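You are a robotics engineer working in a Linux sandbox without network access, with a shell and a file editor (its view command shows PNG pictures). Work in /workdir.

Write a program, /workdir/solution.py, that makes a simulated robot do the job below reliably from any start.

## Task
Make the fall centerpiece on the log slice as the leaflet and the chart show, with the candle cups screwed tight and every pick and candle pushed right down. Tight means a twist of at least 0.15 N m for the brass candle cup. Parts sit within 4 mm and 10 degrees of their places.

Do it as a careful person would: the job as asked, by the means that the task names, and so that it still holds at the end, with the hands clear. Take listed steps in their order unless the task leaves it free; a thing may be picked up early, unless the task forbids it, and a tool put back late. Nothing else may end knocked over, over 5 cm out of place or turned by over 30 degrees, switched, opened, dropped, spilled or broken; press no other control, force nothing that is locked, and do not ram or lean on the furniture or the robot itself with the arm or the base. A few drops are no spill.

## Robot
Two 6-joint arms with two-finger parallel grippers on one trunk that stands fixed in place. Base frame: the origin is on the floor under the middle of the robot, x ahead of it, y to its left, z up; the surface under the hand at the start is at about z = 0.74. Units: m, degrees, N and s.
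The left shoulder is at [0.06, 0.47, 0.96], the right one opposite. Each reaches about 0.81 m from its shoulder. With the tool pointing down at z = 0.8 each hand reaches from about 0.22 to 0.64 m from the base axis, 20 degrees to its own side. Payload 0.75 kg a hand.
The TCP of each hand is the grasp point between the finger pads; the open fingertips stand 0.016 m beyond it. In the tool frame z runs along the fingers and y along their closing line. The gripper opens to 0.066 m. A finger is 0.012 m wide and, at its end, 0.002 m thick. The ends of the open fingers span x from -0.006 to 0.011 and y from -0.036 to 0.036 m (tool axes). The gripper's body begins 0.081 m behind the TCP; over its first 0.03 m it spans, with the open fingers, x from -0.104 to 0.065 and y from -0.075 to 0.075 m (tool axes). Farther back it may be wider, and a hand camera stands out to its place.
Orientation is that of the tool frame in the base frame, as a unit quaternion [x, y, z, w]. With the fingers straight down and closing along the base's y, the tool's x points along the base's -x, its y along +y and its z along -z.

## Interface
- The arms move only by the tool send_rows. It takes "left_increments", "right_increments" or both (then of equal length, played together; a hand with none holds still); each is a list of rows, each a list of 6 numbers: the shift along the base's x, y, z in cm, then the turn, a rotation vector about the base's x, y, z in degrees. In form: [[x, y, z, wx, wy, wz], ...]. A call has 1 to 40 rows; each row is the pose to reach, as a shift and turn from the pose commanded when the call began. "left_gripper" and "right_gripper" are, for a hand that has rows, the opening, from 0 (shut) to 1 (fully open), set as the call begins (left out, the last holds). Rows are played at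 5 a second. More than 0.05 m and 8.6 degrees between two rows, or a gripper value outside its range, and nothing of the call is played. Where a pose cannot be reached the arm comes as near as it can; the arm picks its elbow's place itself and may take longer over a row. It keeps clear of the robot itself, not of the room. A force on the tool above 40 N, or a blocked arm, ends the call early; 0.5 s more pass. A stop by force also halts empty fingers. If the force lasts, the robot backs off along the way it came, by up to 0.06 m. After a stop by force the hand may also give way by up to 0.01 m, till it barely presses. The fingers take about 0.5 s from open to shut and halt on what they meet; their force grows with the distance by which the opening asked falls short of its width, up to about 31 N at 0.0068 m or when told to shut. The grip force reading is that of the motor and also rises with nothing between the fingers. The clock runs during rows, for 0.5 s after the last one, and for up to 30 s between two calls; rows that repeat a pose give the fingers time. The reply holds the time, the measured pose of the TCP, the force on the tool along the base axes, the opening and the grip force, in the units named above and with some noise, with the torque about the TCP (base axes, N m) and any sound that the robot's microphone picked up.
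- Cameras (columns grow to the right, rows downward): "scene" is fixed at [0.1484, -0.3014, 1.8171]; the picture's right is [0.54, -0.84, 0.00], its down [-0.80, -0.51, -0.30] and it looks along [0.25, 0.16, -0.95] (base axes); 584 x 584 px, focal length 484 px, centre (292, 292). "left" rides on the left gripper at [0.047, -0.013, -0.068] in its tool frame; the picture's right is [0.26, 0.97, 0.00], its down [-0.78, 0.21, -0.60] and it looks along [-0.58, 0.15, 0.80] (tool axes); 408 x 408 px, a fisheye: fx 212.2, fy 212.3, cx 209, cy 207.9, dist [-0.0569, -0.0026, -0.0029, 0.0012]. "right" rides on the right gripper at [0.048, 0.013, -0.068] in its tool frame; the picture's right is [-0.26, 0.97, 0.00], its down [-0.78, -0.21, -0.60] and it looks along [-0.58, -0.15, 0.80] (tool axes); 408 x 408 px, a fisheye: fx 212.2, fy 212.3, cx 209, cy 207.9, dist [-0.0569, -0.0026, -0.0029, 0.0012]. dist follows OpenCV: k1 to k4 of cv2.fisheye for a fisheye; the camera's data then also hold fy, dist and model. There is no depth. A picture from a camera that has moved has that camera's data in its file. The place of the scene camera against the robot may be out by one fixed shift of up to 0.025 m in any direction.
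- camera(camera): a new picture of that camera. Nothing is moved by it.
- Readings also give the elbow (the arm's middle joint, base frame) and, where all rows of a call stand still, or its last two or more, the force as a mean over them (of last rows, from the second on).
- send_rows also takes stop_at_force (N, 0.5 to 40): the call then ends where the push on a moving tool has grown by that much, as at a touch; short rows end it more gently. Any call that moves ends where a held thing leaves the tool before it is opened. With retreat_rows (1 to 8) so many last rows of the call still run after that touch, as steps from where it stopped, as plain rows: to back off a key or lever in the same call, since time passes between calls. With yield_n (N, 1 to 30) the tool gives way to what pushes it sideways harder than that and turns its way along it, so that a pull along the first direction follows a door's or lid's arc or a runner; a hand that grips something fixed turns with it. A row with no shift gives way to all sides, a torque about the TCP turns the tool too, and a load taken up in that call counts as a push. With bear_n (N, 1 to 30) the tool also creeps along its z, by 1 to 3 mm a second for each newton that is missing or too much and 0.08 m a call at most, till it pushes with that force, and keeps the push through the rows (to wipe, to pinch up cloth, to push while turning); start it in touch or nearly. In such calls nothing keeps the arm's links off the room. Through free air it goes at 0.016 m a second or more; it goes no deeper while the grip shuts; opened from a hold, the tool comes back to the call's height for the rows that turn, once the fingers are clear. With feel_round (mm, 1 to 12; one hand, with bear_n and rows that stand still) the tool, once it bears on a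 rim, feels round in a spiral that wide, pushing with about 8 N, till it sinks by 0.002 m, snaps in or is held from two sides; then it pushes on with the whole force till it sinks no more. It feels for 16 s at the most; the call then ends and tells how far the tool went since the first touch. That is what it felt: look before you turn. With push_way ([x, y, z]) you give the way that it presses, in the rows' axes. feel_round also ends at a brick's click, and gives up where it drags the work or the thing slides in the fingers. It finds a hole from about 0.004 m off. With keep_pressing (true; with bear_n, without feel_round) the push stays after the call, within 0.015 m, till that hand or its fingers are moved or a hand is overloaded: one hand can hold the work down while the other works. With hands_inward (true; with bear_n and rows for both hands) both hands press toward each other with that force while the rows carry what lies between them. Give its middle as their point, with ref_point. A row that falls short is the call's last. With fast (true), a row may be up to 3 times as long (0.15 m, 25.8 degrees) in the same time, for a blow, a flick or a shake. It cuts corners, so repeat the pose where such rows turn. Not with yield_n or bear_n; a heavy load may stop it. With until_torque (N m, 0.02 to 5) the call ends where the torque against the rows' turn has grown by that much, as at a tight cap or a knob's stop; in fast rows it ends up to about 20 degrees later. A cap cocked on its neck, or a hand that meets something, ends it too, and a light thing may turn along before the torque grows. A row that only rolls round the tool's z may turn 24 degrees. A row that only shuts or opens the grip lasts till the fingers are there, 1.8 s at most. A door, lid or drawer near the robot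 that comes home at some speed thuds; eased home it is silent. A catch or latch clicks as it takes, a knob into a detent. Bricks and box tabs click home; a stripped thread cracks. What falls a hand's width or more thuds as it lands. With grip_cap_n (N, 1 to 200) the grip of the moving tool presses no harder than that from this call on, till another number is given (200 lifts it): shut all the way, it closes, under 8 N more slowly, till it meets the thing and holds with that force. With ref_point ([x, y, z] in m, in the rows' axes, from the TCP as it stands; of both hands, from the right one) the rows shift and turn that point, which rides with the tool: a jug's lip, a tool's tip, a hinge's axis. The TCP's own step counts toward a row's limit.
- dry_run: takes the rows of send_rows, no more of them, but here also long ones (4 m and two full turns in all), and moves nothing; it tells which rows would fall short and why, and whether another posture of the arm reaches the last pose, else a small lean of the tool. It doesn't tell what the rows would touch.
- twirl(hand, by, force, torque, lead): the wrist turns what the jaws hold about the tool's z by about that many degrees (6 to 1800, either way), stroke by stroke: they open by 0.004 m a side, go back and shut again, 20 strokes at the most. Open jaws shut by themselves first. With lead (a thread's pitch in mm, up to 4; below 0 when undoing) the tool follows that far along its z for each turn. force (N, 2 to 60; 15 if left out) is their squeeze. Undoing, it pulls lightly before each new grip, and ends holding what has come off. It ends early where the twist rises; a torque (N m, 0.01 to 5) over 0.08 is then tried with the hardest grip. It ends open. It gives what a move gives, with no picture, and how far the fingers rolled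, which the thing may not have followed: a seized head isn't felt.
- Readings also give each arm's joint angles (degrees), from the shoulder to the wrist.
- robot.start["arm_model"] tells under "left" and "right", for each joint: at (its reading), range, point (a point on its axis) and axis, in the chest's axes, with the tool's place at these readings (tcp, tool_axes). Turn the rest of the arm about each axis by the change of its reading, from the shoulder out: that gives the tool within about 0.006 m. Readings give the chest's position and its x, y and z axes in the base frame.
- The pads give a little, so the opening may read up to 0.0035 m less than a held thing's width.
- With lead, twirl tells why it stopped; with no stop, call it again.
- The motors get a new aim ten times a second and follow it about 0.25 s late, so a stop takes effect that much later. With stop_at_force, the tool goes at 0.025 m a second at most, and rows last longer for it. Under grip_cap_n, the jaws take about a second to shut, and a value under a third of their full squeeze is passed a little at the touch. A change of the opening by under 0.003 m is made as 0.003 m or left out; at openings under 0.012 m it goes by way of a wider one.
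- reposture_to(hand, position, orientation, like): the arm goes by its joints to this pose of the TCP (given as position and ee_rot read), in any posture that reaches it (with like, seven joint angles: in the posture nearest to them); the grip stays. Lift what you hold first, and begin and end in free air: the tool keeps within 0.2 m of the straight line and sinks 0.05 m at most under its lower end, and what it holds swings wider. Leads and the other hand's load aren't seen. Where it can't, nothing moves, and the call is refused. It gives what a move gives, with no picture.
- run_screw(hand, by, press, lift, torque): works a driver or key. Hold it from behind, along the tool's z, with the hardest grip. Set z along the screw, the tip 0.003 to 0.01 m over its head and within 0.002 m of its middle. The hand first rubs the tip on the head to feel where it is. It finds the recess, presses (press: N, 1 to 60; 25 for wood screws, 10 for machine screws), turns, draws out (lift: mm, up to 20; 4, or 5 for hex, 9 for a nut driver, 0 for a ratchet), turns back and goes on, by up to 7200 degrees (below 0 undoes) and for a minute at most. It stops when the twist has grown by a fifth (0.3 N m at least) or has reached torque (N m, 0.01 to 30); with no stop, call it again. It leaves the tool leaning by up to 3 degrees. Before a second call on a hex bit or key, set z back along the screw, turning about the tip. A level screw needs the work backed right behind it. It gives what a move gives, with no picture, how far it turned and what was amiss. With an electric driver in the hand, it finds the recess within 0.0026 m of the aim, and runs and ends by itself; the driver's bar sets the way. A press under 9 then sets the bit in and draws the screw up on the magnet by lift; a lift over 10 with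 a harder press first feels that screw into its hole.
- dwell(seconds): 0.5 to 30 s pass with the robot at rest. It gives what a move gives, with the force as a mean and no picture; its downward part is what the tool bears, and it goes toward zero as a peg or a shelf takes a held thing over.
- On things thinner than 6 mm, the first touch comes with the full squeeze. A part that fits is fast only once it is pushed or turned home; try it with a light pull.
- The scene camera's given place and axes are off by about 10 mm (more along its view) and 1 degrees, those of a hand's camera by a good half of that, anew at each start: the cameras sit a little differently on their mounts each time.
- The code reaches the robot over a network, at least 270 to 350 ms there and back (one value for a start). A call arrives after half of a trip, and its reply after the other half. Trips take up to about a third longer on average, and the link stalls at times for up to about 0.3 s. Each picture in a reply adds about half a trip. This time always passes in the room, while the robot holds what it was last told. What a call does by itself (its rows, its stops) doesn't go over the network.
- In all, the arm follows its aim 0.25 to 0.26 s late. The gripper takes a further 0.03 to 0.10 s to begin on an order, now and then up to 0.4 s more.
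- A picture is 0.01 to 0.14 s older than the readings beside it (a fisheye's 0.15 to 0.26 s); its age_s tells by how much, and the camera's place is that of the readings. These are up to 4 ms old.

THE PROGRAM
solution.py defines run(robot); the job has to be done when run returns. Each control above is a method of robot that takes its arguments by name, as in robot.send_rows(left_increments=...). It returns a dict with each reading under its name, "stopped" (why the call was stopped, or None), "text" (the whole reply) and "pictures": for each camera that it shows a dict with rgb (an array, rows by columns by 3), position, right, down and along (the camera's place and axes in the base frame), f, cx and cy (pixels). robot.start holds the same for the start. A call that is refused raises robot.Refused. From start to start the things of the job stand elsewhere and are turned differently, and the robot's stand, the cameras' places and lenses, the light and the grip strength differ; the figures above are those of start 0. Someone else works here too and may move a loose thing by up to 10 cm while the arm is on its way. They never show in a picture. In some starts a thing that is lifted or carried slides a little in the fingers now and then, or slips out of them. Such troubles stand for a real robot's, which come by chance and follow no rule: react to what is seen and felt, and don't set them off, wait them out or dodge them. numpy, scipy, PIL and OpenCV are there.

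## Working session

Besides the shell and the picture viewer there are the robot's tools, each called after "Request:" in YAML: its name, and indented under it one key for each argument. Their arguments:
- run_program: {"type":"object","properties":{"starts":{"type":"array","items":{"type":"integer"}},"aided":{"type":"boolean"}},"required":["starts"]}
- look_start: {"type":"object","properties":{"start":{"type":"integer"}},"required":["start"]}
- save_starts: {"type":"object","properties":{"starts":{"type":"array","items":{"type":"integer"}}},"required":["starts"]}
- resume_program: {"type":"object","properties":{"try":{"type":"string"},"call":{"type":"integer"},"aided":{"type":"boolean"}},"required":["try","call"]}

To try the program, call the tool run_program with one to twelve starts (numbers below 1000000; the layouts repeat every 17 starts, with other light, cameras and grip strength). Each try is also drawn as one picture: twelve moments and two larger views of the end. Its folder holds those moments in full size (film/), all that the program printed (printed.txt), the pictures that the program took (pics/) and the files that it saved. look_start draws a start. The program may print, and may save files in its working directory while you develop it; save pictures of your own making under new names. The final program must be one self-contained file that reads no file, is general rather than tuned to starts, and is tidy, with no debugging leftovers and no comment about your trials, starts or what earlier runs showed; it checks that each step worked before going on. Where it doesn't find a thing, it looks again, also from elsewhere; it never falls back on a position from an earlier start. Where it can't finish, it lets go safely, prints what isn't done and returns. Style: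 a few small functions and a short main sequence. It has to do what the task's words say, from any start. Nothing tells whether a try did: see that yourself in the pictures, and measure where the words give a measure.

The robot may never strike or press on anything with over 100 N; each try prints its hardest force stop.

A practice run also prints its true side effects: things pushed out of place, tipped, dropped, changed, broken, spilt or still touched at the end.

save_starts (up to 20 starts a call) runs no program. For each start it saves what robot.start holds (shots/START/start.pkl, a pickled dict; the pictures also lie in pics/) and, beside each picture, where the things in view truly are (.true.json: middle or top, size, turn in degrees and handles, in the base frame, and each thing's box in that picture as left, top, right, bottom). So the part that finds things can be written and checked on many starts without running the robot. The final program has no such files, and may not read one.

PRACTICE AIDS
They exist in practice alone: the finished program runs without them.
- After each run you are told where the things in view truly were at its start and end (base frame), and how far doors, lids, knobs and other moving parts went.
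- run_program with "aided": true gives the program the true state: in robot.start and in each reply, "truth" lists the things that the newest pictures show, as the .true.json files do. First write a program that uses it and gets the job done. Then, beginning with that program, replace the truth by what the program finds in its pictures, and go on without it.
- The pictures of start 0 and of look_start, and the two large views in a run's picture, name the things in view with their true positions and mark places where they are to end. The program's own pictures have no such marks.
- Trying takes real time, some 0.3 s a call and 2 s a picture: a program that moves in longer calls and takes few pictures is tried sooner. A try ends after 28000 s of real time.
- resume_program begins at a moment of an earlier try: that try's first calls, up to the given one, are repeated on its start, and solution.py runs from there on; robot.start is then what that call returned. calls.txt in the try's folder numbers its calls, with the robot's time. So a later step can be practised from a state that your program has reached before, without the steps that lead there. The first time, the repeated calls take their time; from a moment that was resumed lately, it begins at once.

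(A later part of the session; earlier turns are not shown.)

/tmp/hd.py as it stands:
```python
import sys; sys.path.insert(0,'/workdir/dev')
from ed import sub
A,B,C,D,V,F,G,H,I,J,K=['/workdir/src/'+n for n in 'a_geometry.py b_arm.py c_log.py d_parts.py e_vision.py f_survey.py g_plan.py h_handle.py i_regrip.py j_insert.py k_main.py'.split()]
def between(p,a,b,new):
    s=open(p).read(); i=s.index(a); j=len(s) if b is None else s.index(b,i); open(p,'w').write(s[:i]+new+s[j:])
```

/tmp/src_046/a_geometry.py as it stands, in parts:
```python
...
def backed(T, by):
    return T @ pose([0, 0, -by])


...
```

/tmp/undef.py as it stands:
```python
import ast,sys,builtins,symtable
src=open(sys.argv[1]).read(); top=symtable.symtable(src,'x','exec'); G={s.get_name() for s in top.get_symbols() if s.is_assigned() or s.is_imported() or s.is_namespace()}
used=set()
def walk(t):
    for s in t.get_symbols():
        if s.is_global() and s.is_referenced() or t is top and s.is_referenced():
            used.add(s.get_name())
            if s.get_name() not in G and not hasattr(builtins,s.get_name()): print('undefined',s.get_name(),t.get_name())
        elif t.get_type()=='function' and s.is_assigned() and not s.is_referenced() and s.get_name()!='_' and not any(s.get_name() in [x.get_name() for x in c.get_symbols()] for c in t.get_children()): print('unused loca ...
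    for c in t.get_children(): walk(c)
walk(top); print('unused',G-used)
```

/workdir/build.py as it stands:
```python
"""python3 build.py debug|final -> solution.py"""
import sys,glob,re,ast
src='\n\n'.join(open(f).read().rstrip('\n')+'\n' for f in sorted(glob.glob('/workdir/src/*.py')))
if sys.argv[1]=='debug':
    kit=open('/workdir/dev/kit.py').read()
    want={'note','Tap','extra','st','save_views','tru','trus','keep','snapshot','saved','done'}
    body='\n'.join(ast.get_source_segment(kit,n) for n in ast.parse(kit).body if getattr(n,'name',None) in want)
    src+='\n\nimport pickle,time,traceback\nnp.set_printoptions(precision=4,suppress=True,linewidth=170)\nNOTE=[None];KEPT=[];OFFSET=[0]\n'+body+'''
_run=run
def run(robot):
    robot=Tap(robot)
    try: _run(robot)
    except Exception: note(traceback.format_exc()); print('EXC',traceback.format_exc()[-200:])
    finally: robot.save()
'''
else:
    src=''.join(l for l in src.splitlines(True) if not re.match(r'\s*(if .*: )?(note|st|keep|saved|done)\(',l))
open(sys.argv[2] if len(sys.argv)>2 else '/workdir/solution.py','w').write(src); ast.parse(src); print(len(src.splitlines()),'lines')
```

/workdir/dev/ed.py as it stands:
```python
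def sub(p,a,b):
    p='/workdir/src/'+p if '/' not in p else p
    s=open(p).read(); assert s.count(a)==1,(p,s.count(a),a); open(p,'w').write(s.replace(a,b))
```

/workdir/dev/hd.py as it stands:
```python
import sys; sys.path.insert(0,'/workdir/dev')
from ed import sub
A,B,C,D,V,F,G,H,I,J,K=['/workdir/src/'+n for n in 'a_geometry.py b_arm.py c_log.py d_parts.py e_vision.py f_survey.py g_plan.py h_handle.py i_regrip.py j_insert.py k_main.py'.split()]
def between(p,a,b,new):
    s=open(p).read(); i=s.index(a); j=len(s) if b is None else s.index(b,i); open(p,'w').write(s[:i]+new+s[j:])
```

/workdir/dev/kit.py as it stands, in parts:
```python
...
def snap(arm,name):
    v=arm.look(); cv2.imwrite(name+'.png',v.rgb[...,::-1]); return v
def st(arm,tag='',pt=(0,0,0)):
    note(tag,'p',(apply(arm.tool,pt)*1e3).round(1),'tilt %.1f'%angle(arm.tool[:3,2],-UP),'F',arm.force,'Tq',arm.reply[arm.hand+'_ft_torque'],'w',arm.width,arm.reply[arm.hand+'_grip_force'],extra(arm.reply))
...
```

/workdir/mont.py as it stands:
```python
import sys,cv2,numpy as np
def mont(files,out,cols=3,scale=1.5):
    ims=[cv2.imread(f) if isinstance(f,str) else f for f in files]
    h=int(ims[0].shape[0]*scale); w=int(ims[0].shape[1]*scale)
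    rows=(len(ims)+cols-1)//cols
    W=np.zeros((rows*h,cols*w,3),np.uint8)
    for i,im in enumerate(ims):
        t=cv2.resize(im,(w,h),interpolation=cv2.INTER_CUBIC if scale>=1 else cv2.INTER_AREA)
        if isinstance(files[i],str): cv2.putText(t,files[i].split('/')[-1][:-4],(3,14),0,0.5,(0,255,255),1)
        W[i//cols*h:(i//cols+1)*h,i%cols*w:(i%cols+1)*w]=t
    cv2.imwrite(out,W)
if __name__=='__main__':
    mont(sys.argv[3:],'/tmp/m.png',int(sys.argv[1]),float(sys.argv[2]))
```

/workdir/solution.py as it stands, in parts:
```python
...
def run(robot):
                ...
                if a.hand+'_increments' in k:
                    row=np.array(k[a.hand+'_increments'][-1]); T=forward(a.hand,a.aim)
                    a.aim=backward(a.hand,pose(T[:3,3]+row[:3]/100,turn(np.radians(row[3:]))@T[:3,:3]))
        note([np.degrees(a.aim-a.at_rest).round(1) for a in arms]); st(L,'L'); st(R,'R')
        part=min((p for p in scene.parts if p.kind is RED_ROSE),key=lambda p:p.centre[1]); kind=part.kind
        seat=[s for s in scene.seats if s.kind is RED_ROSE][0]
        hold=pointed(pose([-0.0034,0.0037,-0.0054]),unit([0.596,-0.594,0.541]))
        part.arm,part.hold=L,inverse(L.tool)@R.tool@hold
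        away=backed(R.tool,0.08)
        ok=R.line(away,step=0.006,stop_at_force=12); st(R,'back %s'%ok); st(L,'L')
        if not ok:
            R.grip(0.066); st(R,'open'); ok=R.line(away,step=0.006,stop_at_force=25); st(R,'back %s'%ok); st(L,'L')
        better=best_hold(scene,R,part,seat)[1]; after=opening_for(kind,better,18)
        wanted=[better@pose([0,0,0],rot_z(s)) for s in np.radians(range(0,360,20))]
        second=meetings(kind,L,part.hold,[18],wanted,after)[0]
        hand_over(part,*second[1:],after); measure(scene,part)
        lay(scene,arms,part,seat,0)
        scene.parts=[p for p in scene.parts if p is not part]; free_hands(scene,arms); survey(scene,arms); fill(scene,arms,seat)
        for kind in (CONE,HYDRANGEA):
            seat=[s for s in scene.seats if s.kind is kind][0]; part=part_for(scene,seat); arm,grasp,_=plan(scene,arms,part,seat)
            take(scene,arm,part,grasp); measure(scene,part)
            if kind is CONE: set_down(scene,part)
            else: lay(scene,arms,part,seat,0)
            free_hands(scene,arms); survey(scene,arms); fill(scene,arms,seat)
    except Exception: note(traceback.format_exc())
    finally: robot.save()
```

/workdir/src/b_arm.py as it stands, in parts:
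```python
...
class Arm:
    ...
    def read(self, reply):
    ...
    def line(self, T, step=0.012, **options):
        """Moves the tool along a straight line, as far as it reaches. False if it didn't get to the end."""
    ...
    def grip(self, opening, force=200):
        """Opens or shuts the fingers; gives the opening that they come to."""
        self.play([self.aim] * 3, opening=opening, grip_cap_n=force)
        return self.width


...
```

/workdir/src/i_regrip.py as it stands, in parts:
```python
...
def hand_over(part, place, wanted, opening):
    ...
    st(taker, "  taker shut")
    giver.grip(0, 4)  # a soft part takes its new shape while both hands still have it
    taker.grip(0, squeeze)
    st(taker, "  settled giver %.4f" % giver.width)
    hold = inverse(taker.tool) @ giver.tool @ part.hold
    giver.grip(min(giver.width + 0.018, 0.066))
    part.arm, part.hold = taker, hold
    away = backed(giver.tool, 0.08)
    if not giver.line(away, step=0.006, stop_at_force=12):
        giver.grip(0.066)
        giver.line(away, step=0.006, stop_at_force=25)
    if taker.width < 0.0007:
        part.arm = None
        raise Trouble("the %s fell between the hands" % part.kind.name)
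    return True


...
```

```bash
cd /workdir; cat runs/051_start182/notes.txt | grep -v "slack\|poke\|holes\|stem 0.0" | sed 's/^survey.*\(red[^*]*\).*/survey/' | cut -c1-170
```

```text
[array([ 0.9,  0.1,  1.5,  1.3, -1.1, -1.3]), array([ 0.4, -0.6,  0.4, -0.9, -0.3,  1. ])]
L p [295.2  26.9 992.1] tilt 52.8 F [-0.5 -0.7  0.4] Tq [0.03, 0.02, 0.0] w 0.0022 14.6 
R p [328.    7.  993.8] tilt 54.2 F [ 0.7 -0.1  2.2] Tq [0.04, 0.02, -0.06] w 0.0486 0.1 
   [1 stopped: stopped in row 5 (right hand): the force on the tool changed by as much as was asked (hand on the other arm); the commanded pose now lies on the row's line
back False p [321.6   1.  998. ] tilt 53.4 F [-2.7 -0.8  0. ] Tq [0.08, -0.01, -0.16] w 0.049 0.2 stopped in row 5 (right hand): the force on the tool changed by as much 
L p [288.7  20.4 996.2] tilt 53.6 F [-0.6 -1.1 -0.2] Tq [-0.05, 0.0, 0.09] w 0.0022 14.2 stopped in row 5 (right hand): the force on the tool changed by as much as was as
open p [ 324.8    1.5 1000.4] tilt 53.8 F [-0.5 -0.1  0. ] Tq [0.04, -0.03, -0.15] w 0.0655 0.1 
   [3 stopped: stopped in row 8 (right hand): the force on the tool changed by as much as was asked (hand on the other arm); the commanded pose now lies on the row's line
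back False p [ 309.6  -13.7 1011.9] tilt 53.7 F [-2.3 -0.2 -0.5] Tq [0.05, -0.02, -0.1] w 0.0659 0.1 stopped in row 8 (right hand): the force on the tool changed by as mu
L p [ 268.9    3.7 1007. ] tilt 55.4 F [ 0.4  0.4 -0.5] Tq [-0.06, -0.04, 0.1] w 0.0022 13.8 stopped in row 8 (right hand): the force on the tool changed by as much as wa
  taker off [-1.1  1.9  1.6] p [349.7  13.7 978.7] tilt 57.2 F [ 1.6  1.8 -1.8] Tq [-0.01, -0.03, -0.03] w 0.0659 0.0 
  taker shut p [347.8  13.7 977.9] tilt 57.2 F [ 0.4  3.  -0.5] Tq [-0.09, 0.1, 0.06] w 0.0212 14.2 
  settled giver 0.0025 p [348.5  13.4 978.4] tilt 57.3 F [0.4 2.6 0.4] Tq [-0.07, 0.05, 0.0] w 0.0216 15.6 
   stem 0.74
   stem 0.74
  hold: likeness 0.94 centre [-0.3  1.4 16.4] tip [-14.5  -0.7  55.8] axis [-0.338 -0.05   0.94 ]
lay 6.2489457202984795
   stem 0.60
IS THERE False ([0.54, -0.15, 0.785], 64, [0.745, 0.825])
  log 6 [-0.0428  0.5   ]
   stem 0.12
   stem 0.72
   stem 0.78
survey
SNAP 1339 t=2913 cpu=15
plan red rose right  [23.9  inf 40.1 35.9 63.5]
  there: likeness 0.89 change [-0.5 -0.4 -0.2]
  at part p [ 532.  -145.9  791.3] tilt 14.1 F [-1.8 -1.6  0.9] Tq [0.04, 0.02, -0.01] w 0.0558 0.2 
  gripped p [ 533.6 -144.8  791.7] tilt 14.4 F [-0.4 -1.   3.1] Tq [-0.03, 0.01, 0.03] w 0.0353 4.7 
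  lifted p [ 532.  -146.1  825.8] tilt 14.0 F [ 0.2 -0.3 -2. ] Tq [0.04, -0.02, 0.02] w 0.027 3.9 
  pre [-0.8  0.4  3.1] [-0.606 -0.69   0.395]
   stem 0.70
   stem 0.70
  hold: likeness 0.95 centre [ 2.9  0.7 -0.7] tip [-24.5 -18.   25. ] axis [-0.653 -0.445  0.613]
  cost 37.0 least 0.0
  regrip 2.7343466570218125 0.7499999999951932
  taker off [-1.5 -0.8 -0.3] p [354.   34.5 995.7] tilt 55.7 F [ 1.7 -1.8 -0.7] Tq [0.0, -0.03, 0.06] w 0.0176 0.1 
  taker shut p [353.8  34.8 994.9] tilt 55.7 F [ 1.9 -0.8  0.1] Tq [0.04, 0.07, 0.02] w 0.0025 11.2 
  settled giver 0.0317 p [354.3  34.9 995.2] tilt 55.7 F [1.3 1.2 0. ] Tq [-0.02, 0.06, -0.08] w 0.0025 13.8 
  taker off [ 0.  -0.4  1.8] p [327.7  -1.1 990.4] tilt 64.5 F [ 2.8  2.3 -0.4] Tq [-0.04, 0.01, -0.05] w 0.0637 0.1 
  taker shut p [327.1  -2.2 990.6] tilt 64.4 F [1.6 1.4 0. ] Tq [-0.09, -0.01, 0.03] w 0.018 13.6 
  settled giver 0.0025 p [327.3  -2.2 990.9] tilt 64.4 F [1.6 1.7 0.5] Tq [-0.06, 0.01, 0.01] w 0.0184 15.4 
   stem 0.75
   stem 0.75
  hold: likeness 0.93 centre [1.3 0.5 2.5] tip [-3.4  0.8 44.2] axis [-0.113  0.007  0.994]
  cost 0.6 least 0.0
  pushed [  1.    0.8 -18.7] p [ 519.7 -150.8  797.7] tilt 6.3 F [-3.7 -2.3  9.4] Tq [-0.12, 0.12, 0.0] w 0.0194 15.3 
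  there: likeness 0.90 change [0.9 1.5 0.1]
  DONE red rose [ 520. -152.  794.] ([0.516, -0.147, 0.781], 0, [0.752, 0.81])
SNAP 1431 t=3163 cpu=28
plan pine cone right  [ 0. inf]
  there: likeness 0.96 change [-0.   0.4  0.1]
  at part p [ 481.9 -248.   801.3] tilt 0.6 F [ 0.3 -0.2  1. ] Tq [0.0, 0.04, 0.02] w 0.0598 0.0 
  gripped p [ 482.3 -247.8  801.1] tilt 0.7 F [ 0.8 -0.8  3. ] Tq [-0.06, 0.07, 0.02] w 0.0421 24.3 
  lifted p [ 479.5 -248.7  836.8] tilt 0.2 F [ 0.1  1.2 -2. ] Tq [0.0, -0.08, 0.05] w 0.0421 24.0 
  pre [0.3 0.5 2.9] [0.01  0.001 1.   ]
   stem 0.81
   stem 0.81
  hold: likeness 0.97 centre [ 2.1 -0.8  2.9] tip [-0.4 -2.4 51.9] axis [-0.05  -0.034  0.998]
set down False 8.499960194859808 8.499960194859808 [ 0.397  -0.4866  0.777 ] [-0.6947 -0.1317 -0.7071]
  down p [ 396.  -486.4  776.7] tilt 44.8 F [-3.7  0.1  4.8] Tq [0.03, 0.15, -0.03] w 0.0421 24.0 
  log 6 [0.3141 0.1932]
   stem 0.77
   stem 0.81
survey
SNAP 1542 t=3381 cpu=43
plan pine cone right  [16.1  inf 32.3 28.1 48.1]
  there: likeness 0.77 change [1.6 0.4 0.5]
  at part p [ 408.4 -464.1  755.2] tilt 0.1 F [-3.6 -1.7  9.3] Tq [0.22, 0.13, 0.16] w 0.0587 0.1 
  gripped p [ 408.5 -461.6  755. ] tilt 0.2 F [-4.  -0.2 11.3] Tq [-0.22, 0.17, 0.03] w 0.0392 10.8 
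  lifted p [ 406.9 -461.2  792.1] tilt 0.3 F [ 0.2 -0.1 -1.6] Tq [-0.04, -0.06, 0.0] w 0.0392 10.5 
  pre [-0.3  1.2  4.4] [ 0.971 -0.007 -0.237]
   stem 0.55
   stem 0.55
  hold: likeness 0.93 centre [ 5.5 -0.1 -3.1] tip [54.3 -2.  -6. ] axis [ 0.997 -0.04  -0.06 ]
  cost 187.0 least 0.0
  regrip 1.0838651961517045 0.7499999999951925
  taker off [0.1 3.2 0.8] p [ 325.9   20.5 1030.6] tilt 68.4 F [-0.6  1.2 -1.4] Tq [0.0, -0.02, 0.03] w 0.0184 0.0 
  taker shut p [ 327.4   20.7 1031.4] tilt 68.5 F [-0.3 -0.2  0.1] Tq [0.01, 0.0, 0.03] w 0.0043 23.7 
  settled giver 0.0396 p [ 327.6   20.8 1031.5] tilt 68.5 F [ 1.8 -0.9 -0.1] Tq [0.03, 0.0, 0.02] w 0.0043 24.2 
  taker off [ 0.1 -0.2  1.6] p [331.5  -1.6 992.3] tilt 64.7 F [-2.2 -1.4  0.4] Tq [-0.02, 0.03, -0.08] w 0.0605 0.1 
  taker shut p [332.3  -2.1 992.2] tilt 64.5 F [-1.1 -1.5  0.4] Tq [0.0, 0.04, 0.17] w 0.0418 24.0 
  settled giver 0.0054 p [332.7  -1.9 992.4] tilt 64.5 F [-1.6 -1.9  0. ] Tq [-0.04, 0.06, 0.08] w 0.0418 23.3 
   stem 0.81
   stem 0.81
  hold: likeness 0.96 centre [2.8 0.  3.3] tip [ 0.6 -1.7 52.2] axis [-0.044 -0.037  0.998]
  cost 0.4 least 0.0
  pushed [  1.1   0.  -18.7] p [ 468.3 -156.   805.4] tilt 3.0 F [-0.3 -1.5 10. ] Tq [-0.16, 0.21, -0.01] w 0.0418 23.6 
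  there: likeness 0.91 change [-0.5 -2.   0.3]
  DONE pine cone [ 465. -155.  801.] ([0.459, -0.153, 0.791], 4, [0.75, 0.831])
SNAP 1637 t=3644 cpu=57
plan hydrangea right  [6.3 inf]
  there: likeness 0.98 change [ 0.9  0.6 -0.1]
  at part p [ 554.1 -249.1  799.6] tilt 26.9 F [0.5 0.2 1.6] Tq [0.01, 0.05, -0.01] w 0.0616 0.2 
  gripped p [ 554.5 -248.3  799.3] tilt 27.0 F [-1.3 -1.3  2.5] Tq [0.13, -0.14, 0.01] w 0.0346 8.7 
  lifted p [ 551.7 -247.8  832.9] tilt 26.9 F [ 1.6  0.2 -2.6] Tq [0.02, -0.03, -0.06] w 0.0223 13.1 
  pre [ 0.8 -0.6  3.4] [ 0.453 -0.     0.891]
   stem 0.69
   stem 0.69
  hold: likeness 0.92 centre [1.4 0.7 3.6] tip [20.6 -1.6 46.4] axis [ 0.409 -0.049  0.911]
lay 4.700538799294645
   stem 0.75
IS THERE False ([0.601, -0.069, 0.792], 88, [0.761, 0.824])
  log 5 [ 0.6494 -0.197 ]
   stem 0.78
   stem 0.60
survey
SNAP 1759 t=3882 cpu=71
plan hydrangea right  [19.3  inf 35.4 34.  48.4]
  there: likeness 0.94 change [-0.2 -0.7 -0.4]
  at part p [599.6 -83.  797.1] tilt 32.1 F [0.4 0.3 0.2] Tq [-0.02, 0.06, 0.01] w 0.0619 0.1 
  gripped p [598.2 -83.6 796. ] tilt 31.7 F [-2.1 -0.8  2.4] Tq [0.03, 0.03, 0.0] w 0.0385 4.6 
  lifted p [597.2 -83.7 830.2] tilt 31.0 F [ 2.5  1.1 -0.9] Tq [-0.02, 0.0, -0.01] w 0.0288 4.1 
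  pre [1.3 1.2 1.9] [-0.796  0.005  0.605]
   stem 0.73
   stem 0.73
  hold: likeness 0.96 centre [ 2.4 -0.9  3. ] tip [-37.2   0.9  28.3] axis [-0.842  0.038  0.538]
  cost 50.1 least 3.6
  regrip 2.233864306737457 0.2173689370196143
  taker off [ 1.2 -1.2  0.2] p [ 348.1   35.4 1016.4] tilt 76.7 F [ 2.3 -1.4  0.4] Tq [-0.01, 0.06, -0.03] w 0.0184 0.1 
  taker shut p [ 348.1   36.1 1015.4] tilt 76.5 F [ 3.  -0.7  0.2] Tq [-0.06, -0.06, 0.0] w 0.0018 12.3 
  settled giver 0.0220 p [ 347.3   36.3 1015.8] tilt 76.6 F [0.3 0.9 0.3] Tq [0.01, -0.11, 0.06] w 0.0018 14.8 
  taker off [-0.7 -0.8  1.5] p [330.1  -4.7 988.8] tilt 59.2 F [ 0.5 -0.2 -0.1] Tq [0.01, -0.06, -0.01] w 0.0612 0.0 
  taker shut p [332.1  -6.1 988.2] tilt 59.0 F [ 1.  -2.3  1.8] Tq [0.06, -0.02, -0.03] w 0.0194 13.0 
  settled giver 0.0025 p [332.4  -6.4 988. ] tilt 58.9 F [ 0.3 -1.3  2. ] Tq [0.01, -0.05, -0.06] w 0.0198 14.6 
   stem 0.72
   stem 0.72
  hold: likeness 0.92 centre [ 6.7 -0.5 -5. ] tip [29.1  3.2 36.2] axis [0.477 0.079 0.875]
  cost 4.3 least 3.6
  pushed [  1.2   0.3 -19.2] p [605.7 -71.  798.6] tilt 29.0 F [2.7 0.8 9.6] Tq [-0.07, 0.01, -0.02] w 0.0202 13.2 
  there: likeness 0.98 change [ 1.5 -1.3  0.6]
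  DONE hydrangea [600. -78. 799.] ([0.596, -0.076, 0.787], 4, [0.75, 0.823])
SNAP 1869 t=4169 cpu=79
```

```bash
cd /workdir; python3 - <<'EOF'
s=open('solution.py').read()
i=s.index("        if not ok:"); j=s.index("    except Exception")
s=s[:i]+'''        if not ok:
            R.line(backed(R.tool,-0.004),step=0.004); st(R,'fwd'); st(L,'L')
            R.grip(R.width-0.012); st(R,'closed'); st(L,'L'); ok=R.line(away,step=0.006,stop_at_force=25); st(R,'back %s'%ok); st(L,'L')
        snap(R,'r'); snap(L,'l')
'''+s[j:]
s=s.replace("        away=backed(R.tool,0.08)\n","        away=backed(R.tool,0.08); snap(R,'r0'); snap(L,'l0')\n")
open('solution.py','w').write(s)
EOF
```

```text
(no output)
```

Request:
resume_program:
  try: "049_start182"
  call: 1218
  aided: true

```text
start 182: the program ran to its end; ended at 2676 s after 8 calls; force stops 0; side effects: cp red1 is still touched; picture: runs/052_start182/film.png
truly, at the start (base frame, m): drilled log slice middle [0.486, -0.033, 0.76], turned -96.0 degrees; green hydrangea pick middle [0.55, -0.248, 0.783], turned -90.0 degrees; orange pumpkin pick middle [0.55, -0.32, 0.782], turned -43.0 degrees; red rose pick middle [0.586, -0.451, 0.753], turned -117.0 degrees; pine cone pick middle [0.477, -0.247, 0.787], turned 51.0 degrees; orange pumpkin pick middle [0.478, -0.392, 0.782], turned 98.0 degrees; white rose pick middle [0.479, -0.321, 0.777], turned 145.0 degrees; white rose pick middle [0.48, 0.198, 0.777], turned -168.0 degrees; orange pumpkin pick middle [0.554, 0.401, 0.774], turned -114.0 degrees; pine cone pick middle [0.551, 0.197, 0.787], turned -74.0 degrees; red rose pick middle [0.459, 0.398, 0.754], turned 156.0 degrees; orange pumpkin pick middle [0.478, 0.27, 0.782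], turned 20.0 degrees; green hydrangea pick middle [0.55, 0.27, 0.783], turned 67.0 degrees; little chalk sign middle [0.621, 0.27, 0.782], turned -90.0 degrees; yellow taper candle middle [0.622, -0.32, 0.807], turned -90.0 degrees; yellow taper candle middle [0.622, 0.198, 0.807], turned -90.0 degrees
truly, at the end (base frame, m): drilled log slice middle [0.483, -0.034, 0.76], turned -97.0 degrees; green hydrangea pick middle [0.55, -0.248, 0.783], turned -90.0 degrees; orange pumpkin pick middle [0.565, -0.122, 0.786], turned -70.0 degrees; red rose pick middle [0.299, 0.011, 0.998], turned -105.0 degrees; pine cone pick middle [0.477, -0.247, 0.787], turned 51.0 degrees; orange pumpkin pick middle [0.41, -0.129, 0.786], turned 1.0 degrees; white rose pick middle [0.479, -0.321, 0.777], turned 145.0 degrees; white rose pick middle [0.48, 0.198, 0.777], turned -168.0 degrees; orange pumpkin pick middle [0.433, 0.075, 0.786], turned 149.0 degrees; pine cone pick middle [0.551, 0.197, 0.787], turned -74.0 degrees; red rose pick middle [0.459, 0.398, 0.754], turned 156.0 degrees; orange pumpkin pick middle [0.583, 0.032, 0.786], turned 44.0 degrees; green hydrangea pick middle [0.55, 0.27, 0.783], turned 67.0 degrees; little chalk sign middle [0.364, -0.021, 0.785], turned -97.0 degrees; yellow taper candle middle [0.622, -0.32, 0.807], turned -90.0 degrees; yellow taper candle middle [0.622, 0.198, 0.807], turned -90.0 degrees
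```

```bash
cd /workdir; cut -c1-130 runs/052_start182/notes.txt; python3 mont.py 4 0.9 runs/052_start182/{r0,l0,r,l}.png
```

```text
[array([ 0.9,  0.1,  1.5,  1.3, -1.1, -1.3]), array([ 0.4, -0.6,  0.4, -0.9, -0.3,  1. ])]
L p [295.2  26.9 992.1] tilt 52.8 F [-0.5 -0.7  0.4] Tq [0.03, 0.02, 0.0] w 0.0022 14.6 
R p [328.    7.  993.8] tilt 54.2 F [ 0.7 -0.1  2.2] Tq [0.04, 0.02, -0.06] w 0.0486 0.1 
   [3 stopped: stopped in row 5 (right hand): the force on the tool changed by as much as was asked (hand on the other arm); the c
back False p [322.7   1.2 998.5] tilt 53.4 F [-3.1 -2.3 -0.4] Tq [0.06, 0.0, -0.13] w 0.049 0.0 stopped in row 5 (right hand): the
L p [289.4  20.5 996.9] tilt 53.6 F [-0.6  0.2  0.9] Tq [-0.07, -0.06, 0.09] w 0.0022 13.8 stopped in row 5 (right hand): the forc
fwd p [323.7   4.7 993.9] tilt 53.3 F [-2.  -3.  -0.3] Tq [-0.04, 0.08, 0.03] w 0.049 0.2 
L p [291.7  22.5 996.2] tilt 53.3 F [-0.5  1.2  0.3] Tq [0.01, -0.02, -0.01] w 0.0022 13.5 
closed p [322.6   4.8 992.4] tilt 53.1 F [-2.1 -4.7  0.4] Tq [0.02, 0.01, -0.04] w 0.0374 1.2 
L p [294.   23.8 996. ] tilt 53.4 F [ 0.7  2.  -1. ] Tq [-0.01, 0.01, 0.07] w 0.0022 14.0 
back True p [ 327.6  -55.3 1038.1] tilt 54.0 F [ 3.2  2.7 -1.3] Tq [0.01, 0.03, 0.05] w 0.0371 0.1 
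L p [291.1  22.1 996.5] tilt 53.5 F [ 0.2 -0.1 -0.6] Tq [-0.01, -0.04, -0.01] w 0.0022 13.6 
```

View /tmp/m.png

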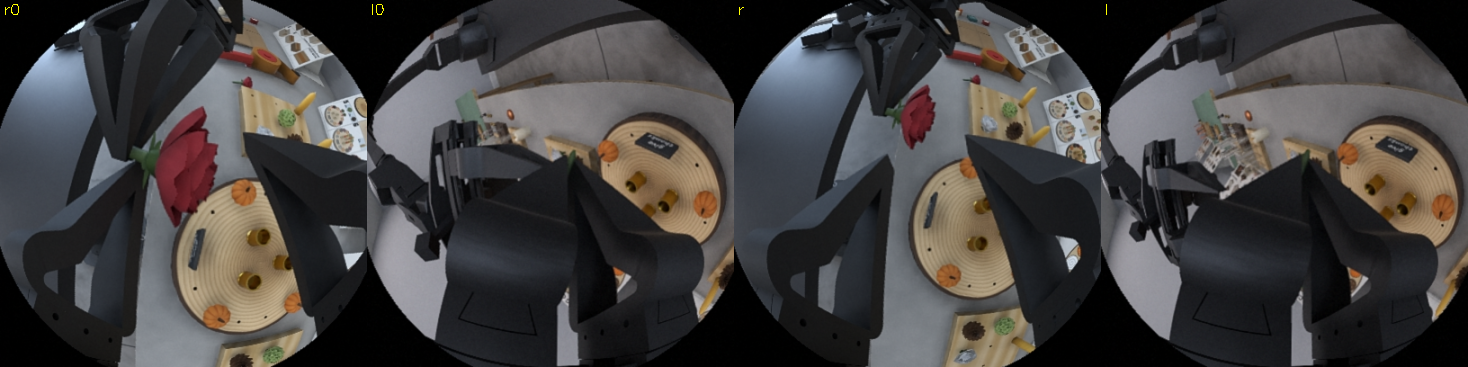

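```bash
cd /workdir; python3 - <<'EOF'
exec(open('/workdir/dev/hd.py').read())
sub(I,'''    if not giver.line(away, step=0.006, stop_at_force=12):
        giver.grip(0.066)
''','''    if not giver.line(away, step=0.006, stop_at_force=12):  # an opened finger has caught on the other hand's
        giver.line(backed(giver.tool, -0.004))
        giver.grip(giver.width - 0.012)
''')
EOF
python3 build.py debug; python3 /tmp/undef.py solution.py; cp solution.py /tmp/debug_053.py; cp -r src /tmp/src_053; python3 build.py final /tmp/final_053.py; python3 -c "print([(s,s%17) for s in range(400,425)])"
```

```text
1847 lines
unused local start play
unused local start swing
unused local outward sight_log
unused local models misfits
unused local place misfits
unused local a solid
unused local side clear_pixels
unused local inner clear_pixels
unused local face lettering
unused local middle thread_shown
unused local face thread_shown
unused local centre locate_cup
unused local z finger_points
unused local half_width finger_points
unused local thickness finger_points
unused local first grasps
unused local tip placing
unused local filled sight_holes
unused local foot measure
unused local wide fit_hold
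unused local ways fit_hold
unused local tool patches
unused local height set_down
unused local wanted regrip
unused local lean best_stroke
unused local seat snapshot
unused {'keep'}
1760 lines
[(400, 9), (401, 10), (402, 11), (403, 12), (404, 13), (405, 14), (406, 15), (407, 16), (408, 0), (409, 1), (410, 2), (411, 3), (412, 4), (413, 5), (414, 6), (415, 7), (416, 8), (417, 9), (418, 10), (419, 11), (420, 12), (421, 13), (422, 14), (423, 15), (424, 16)]
```

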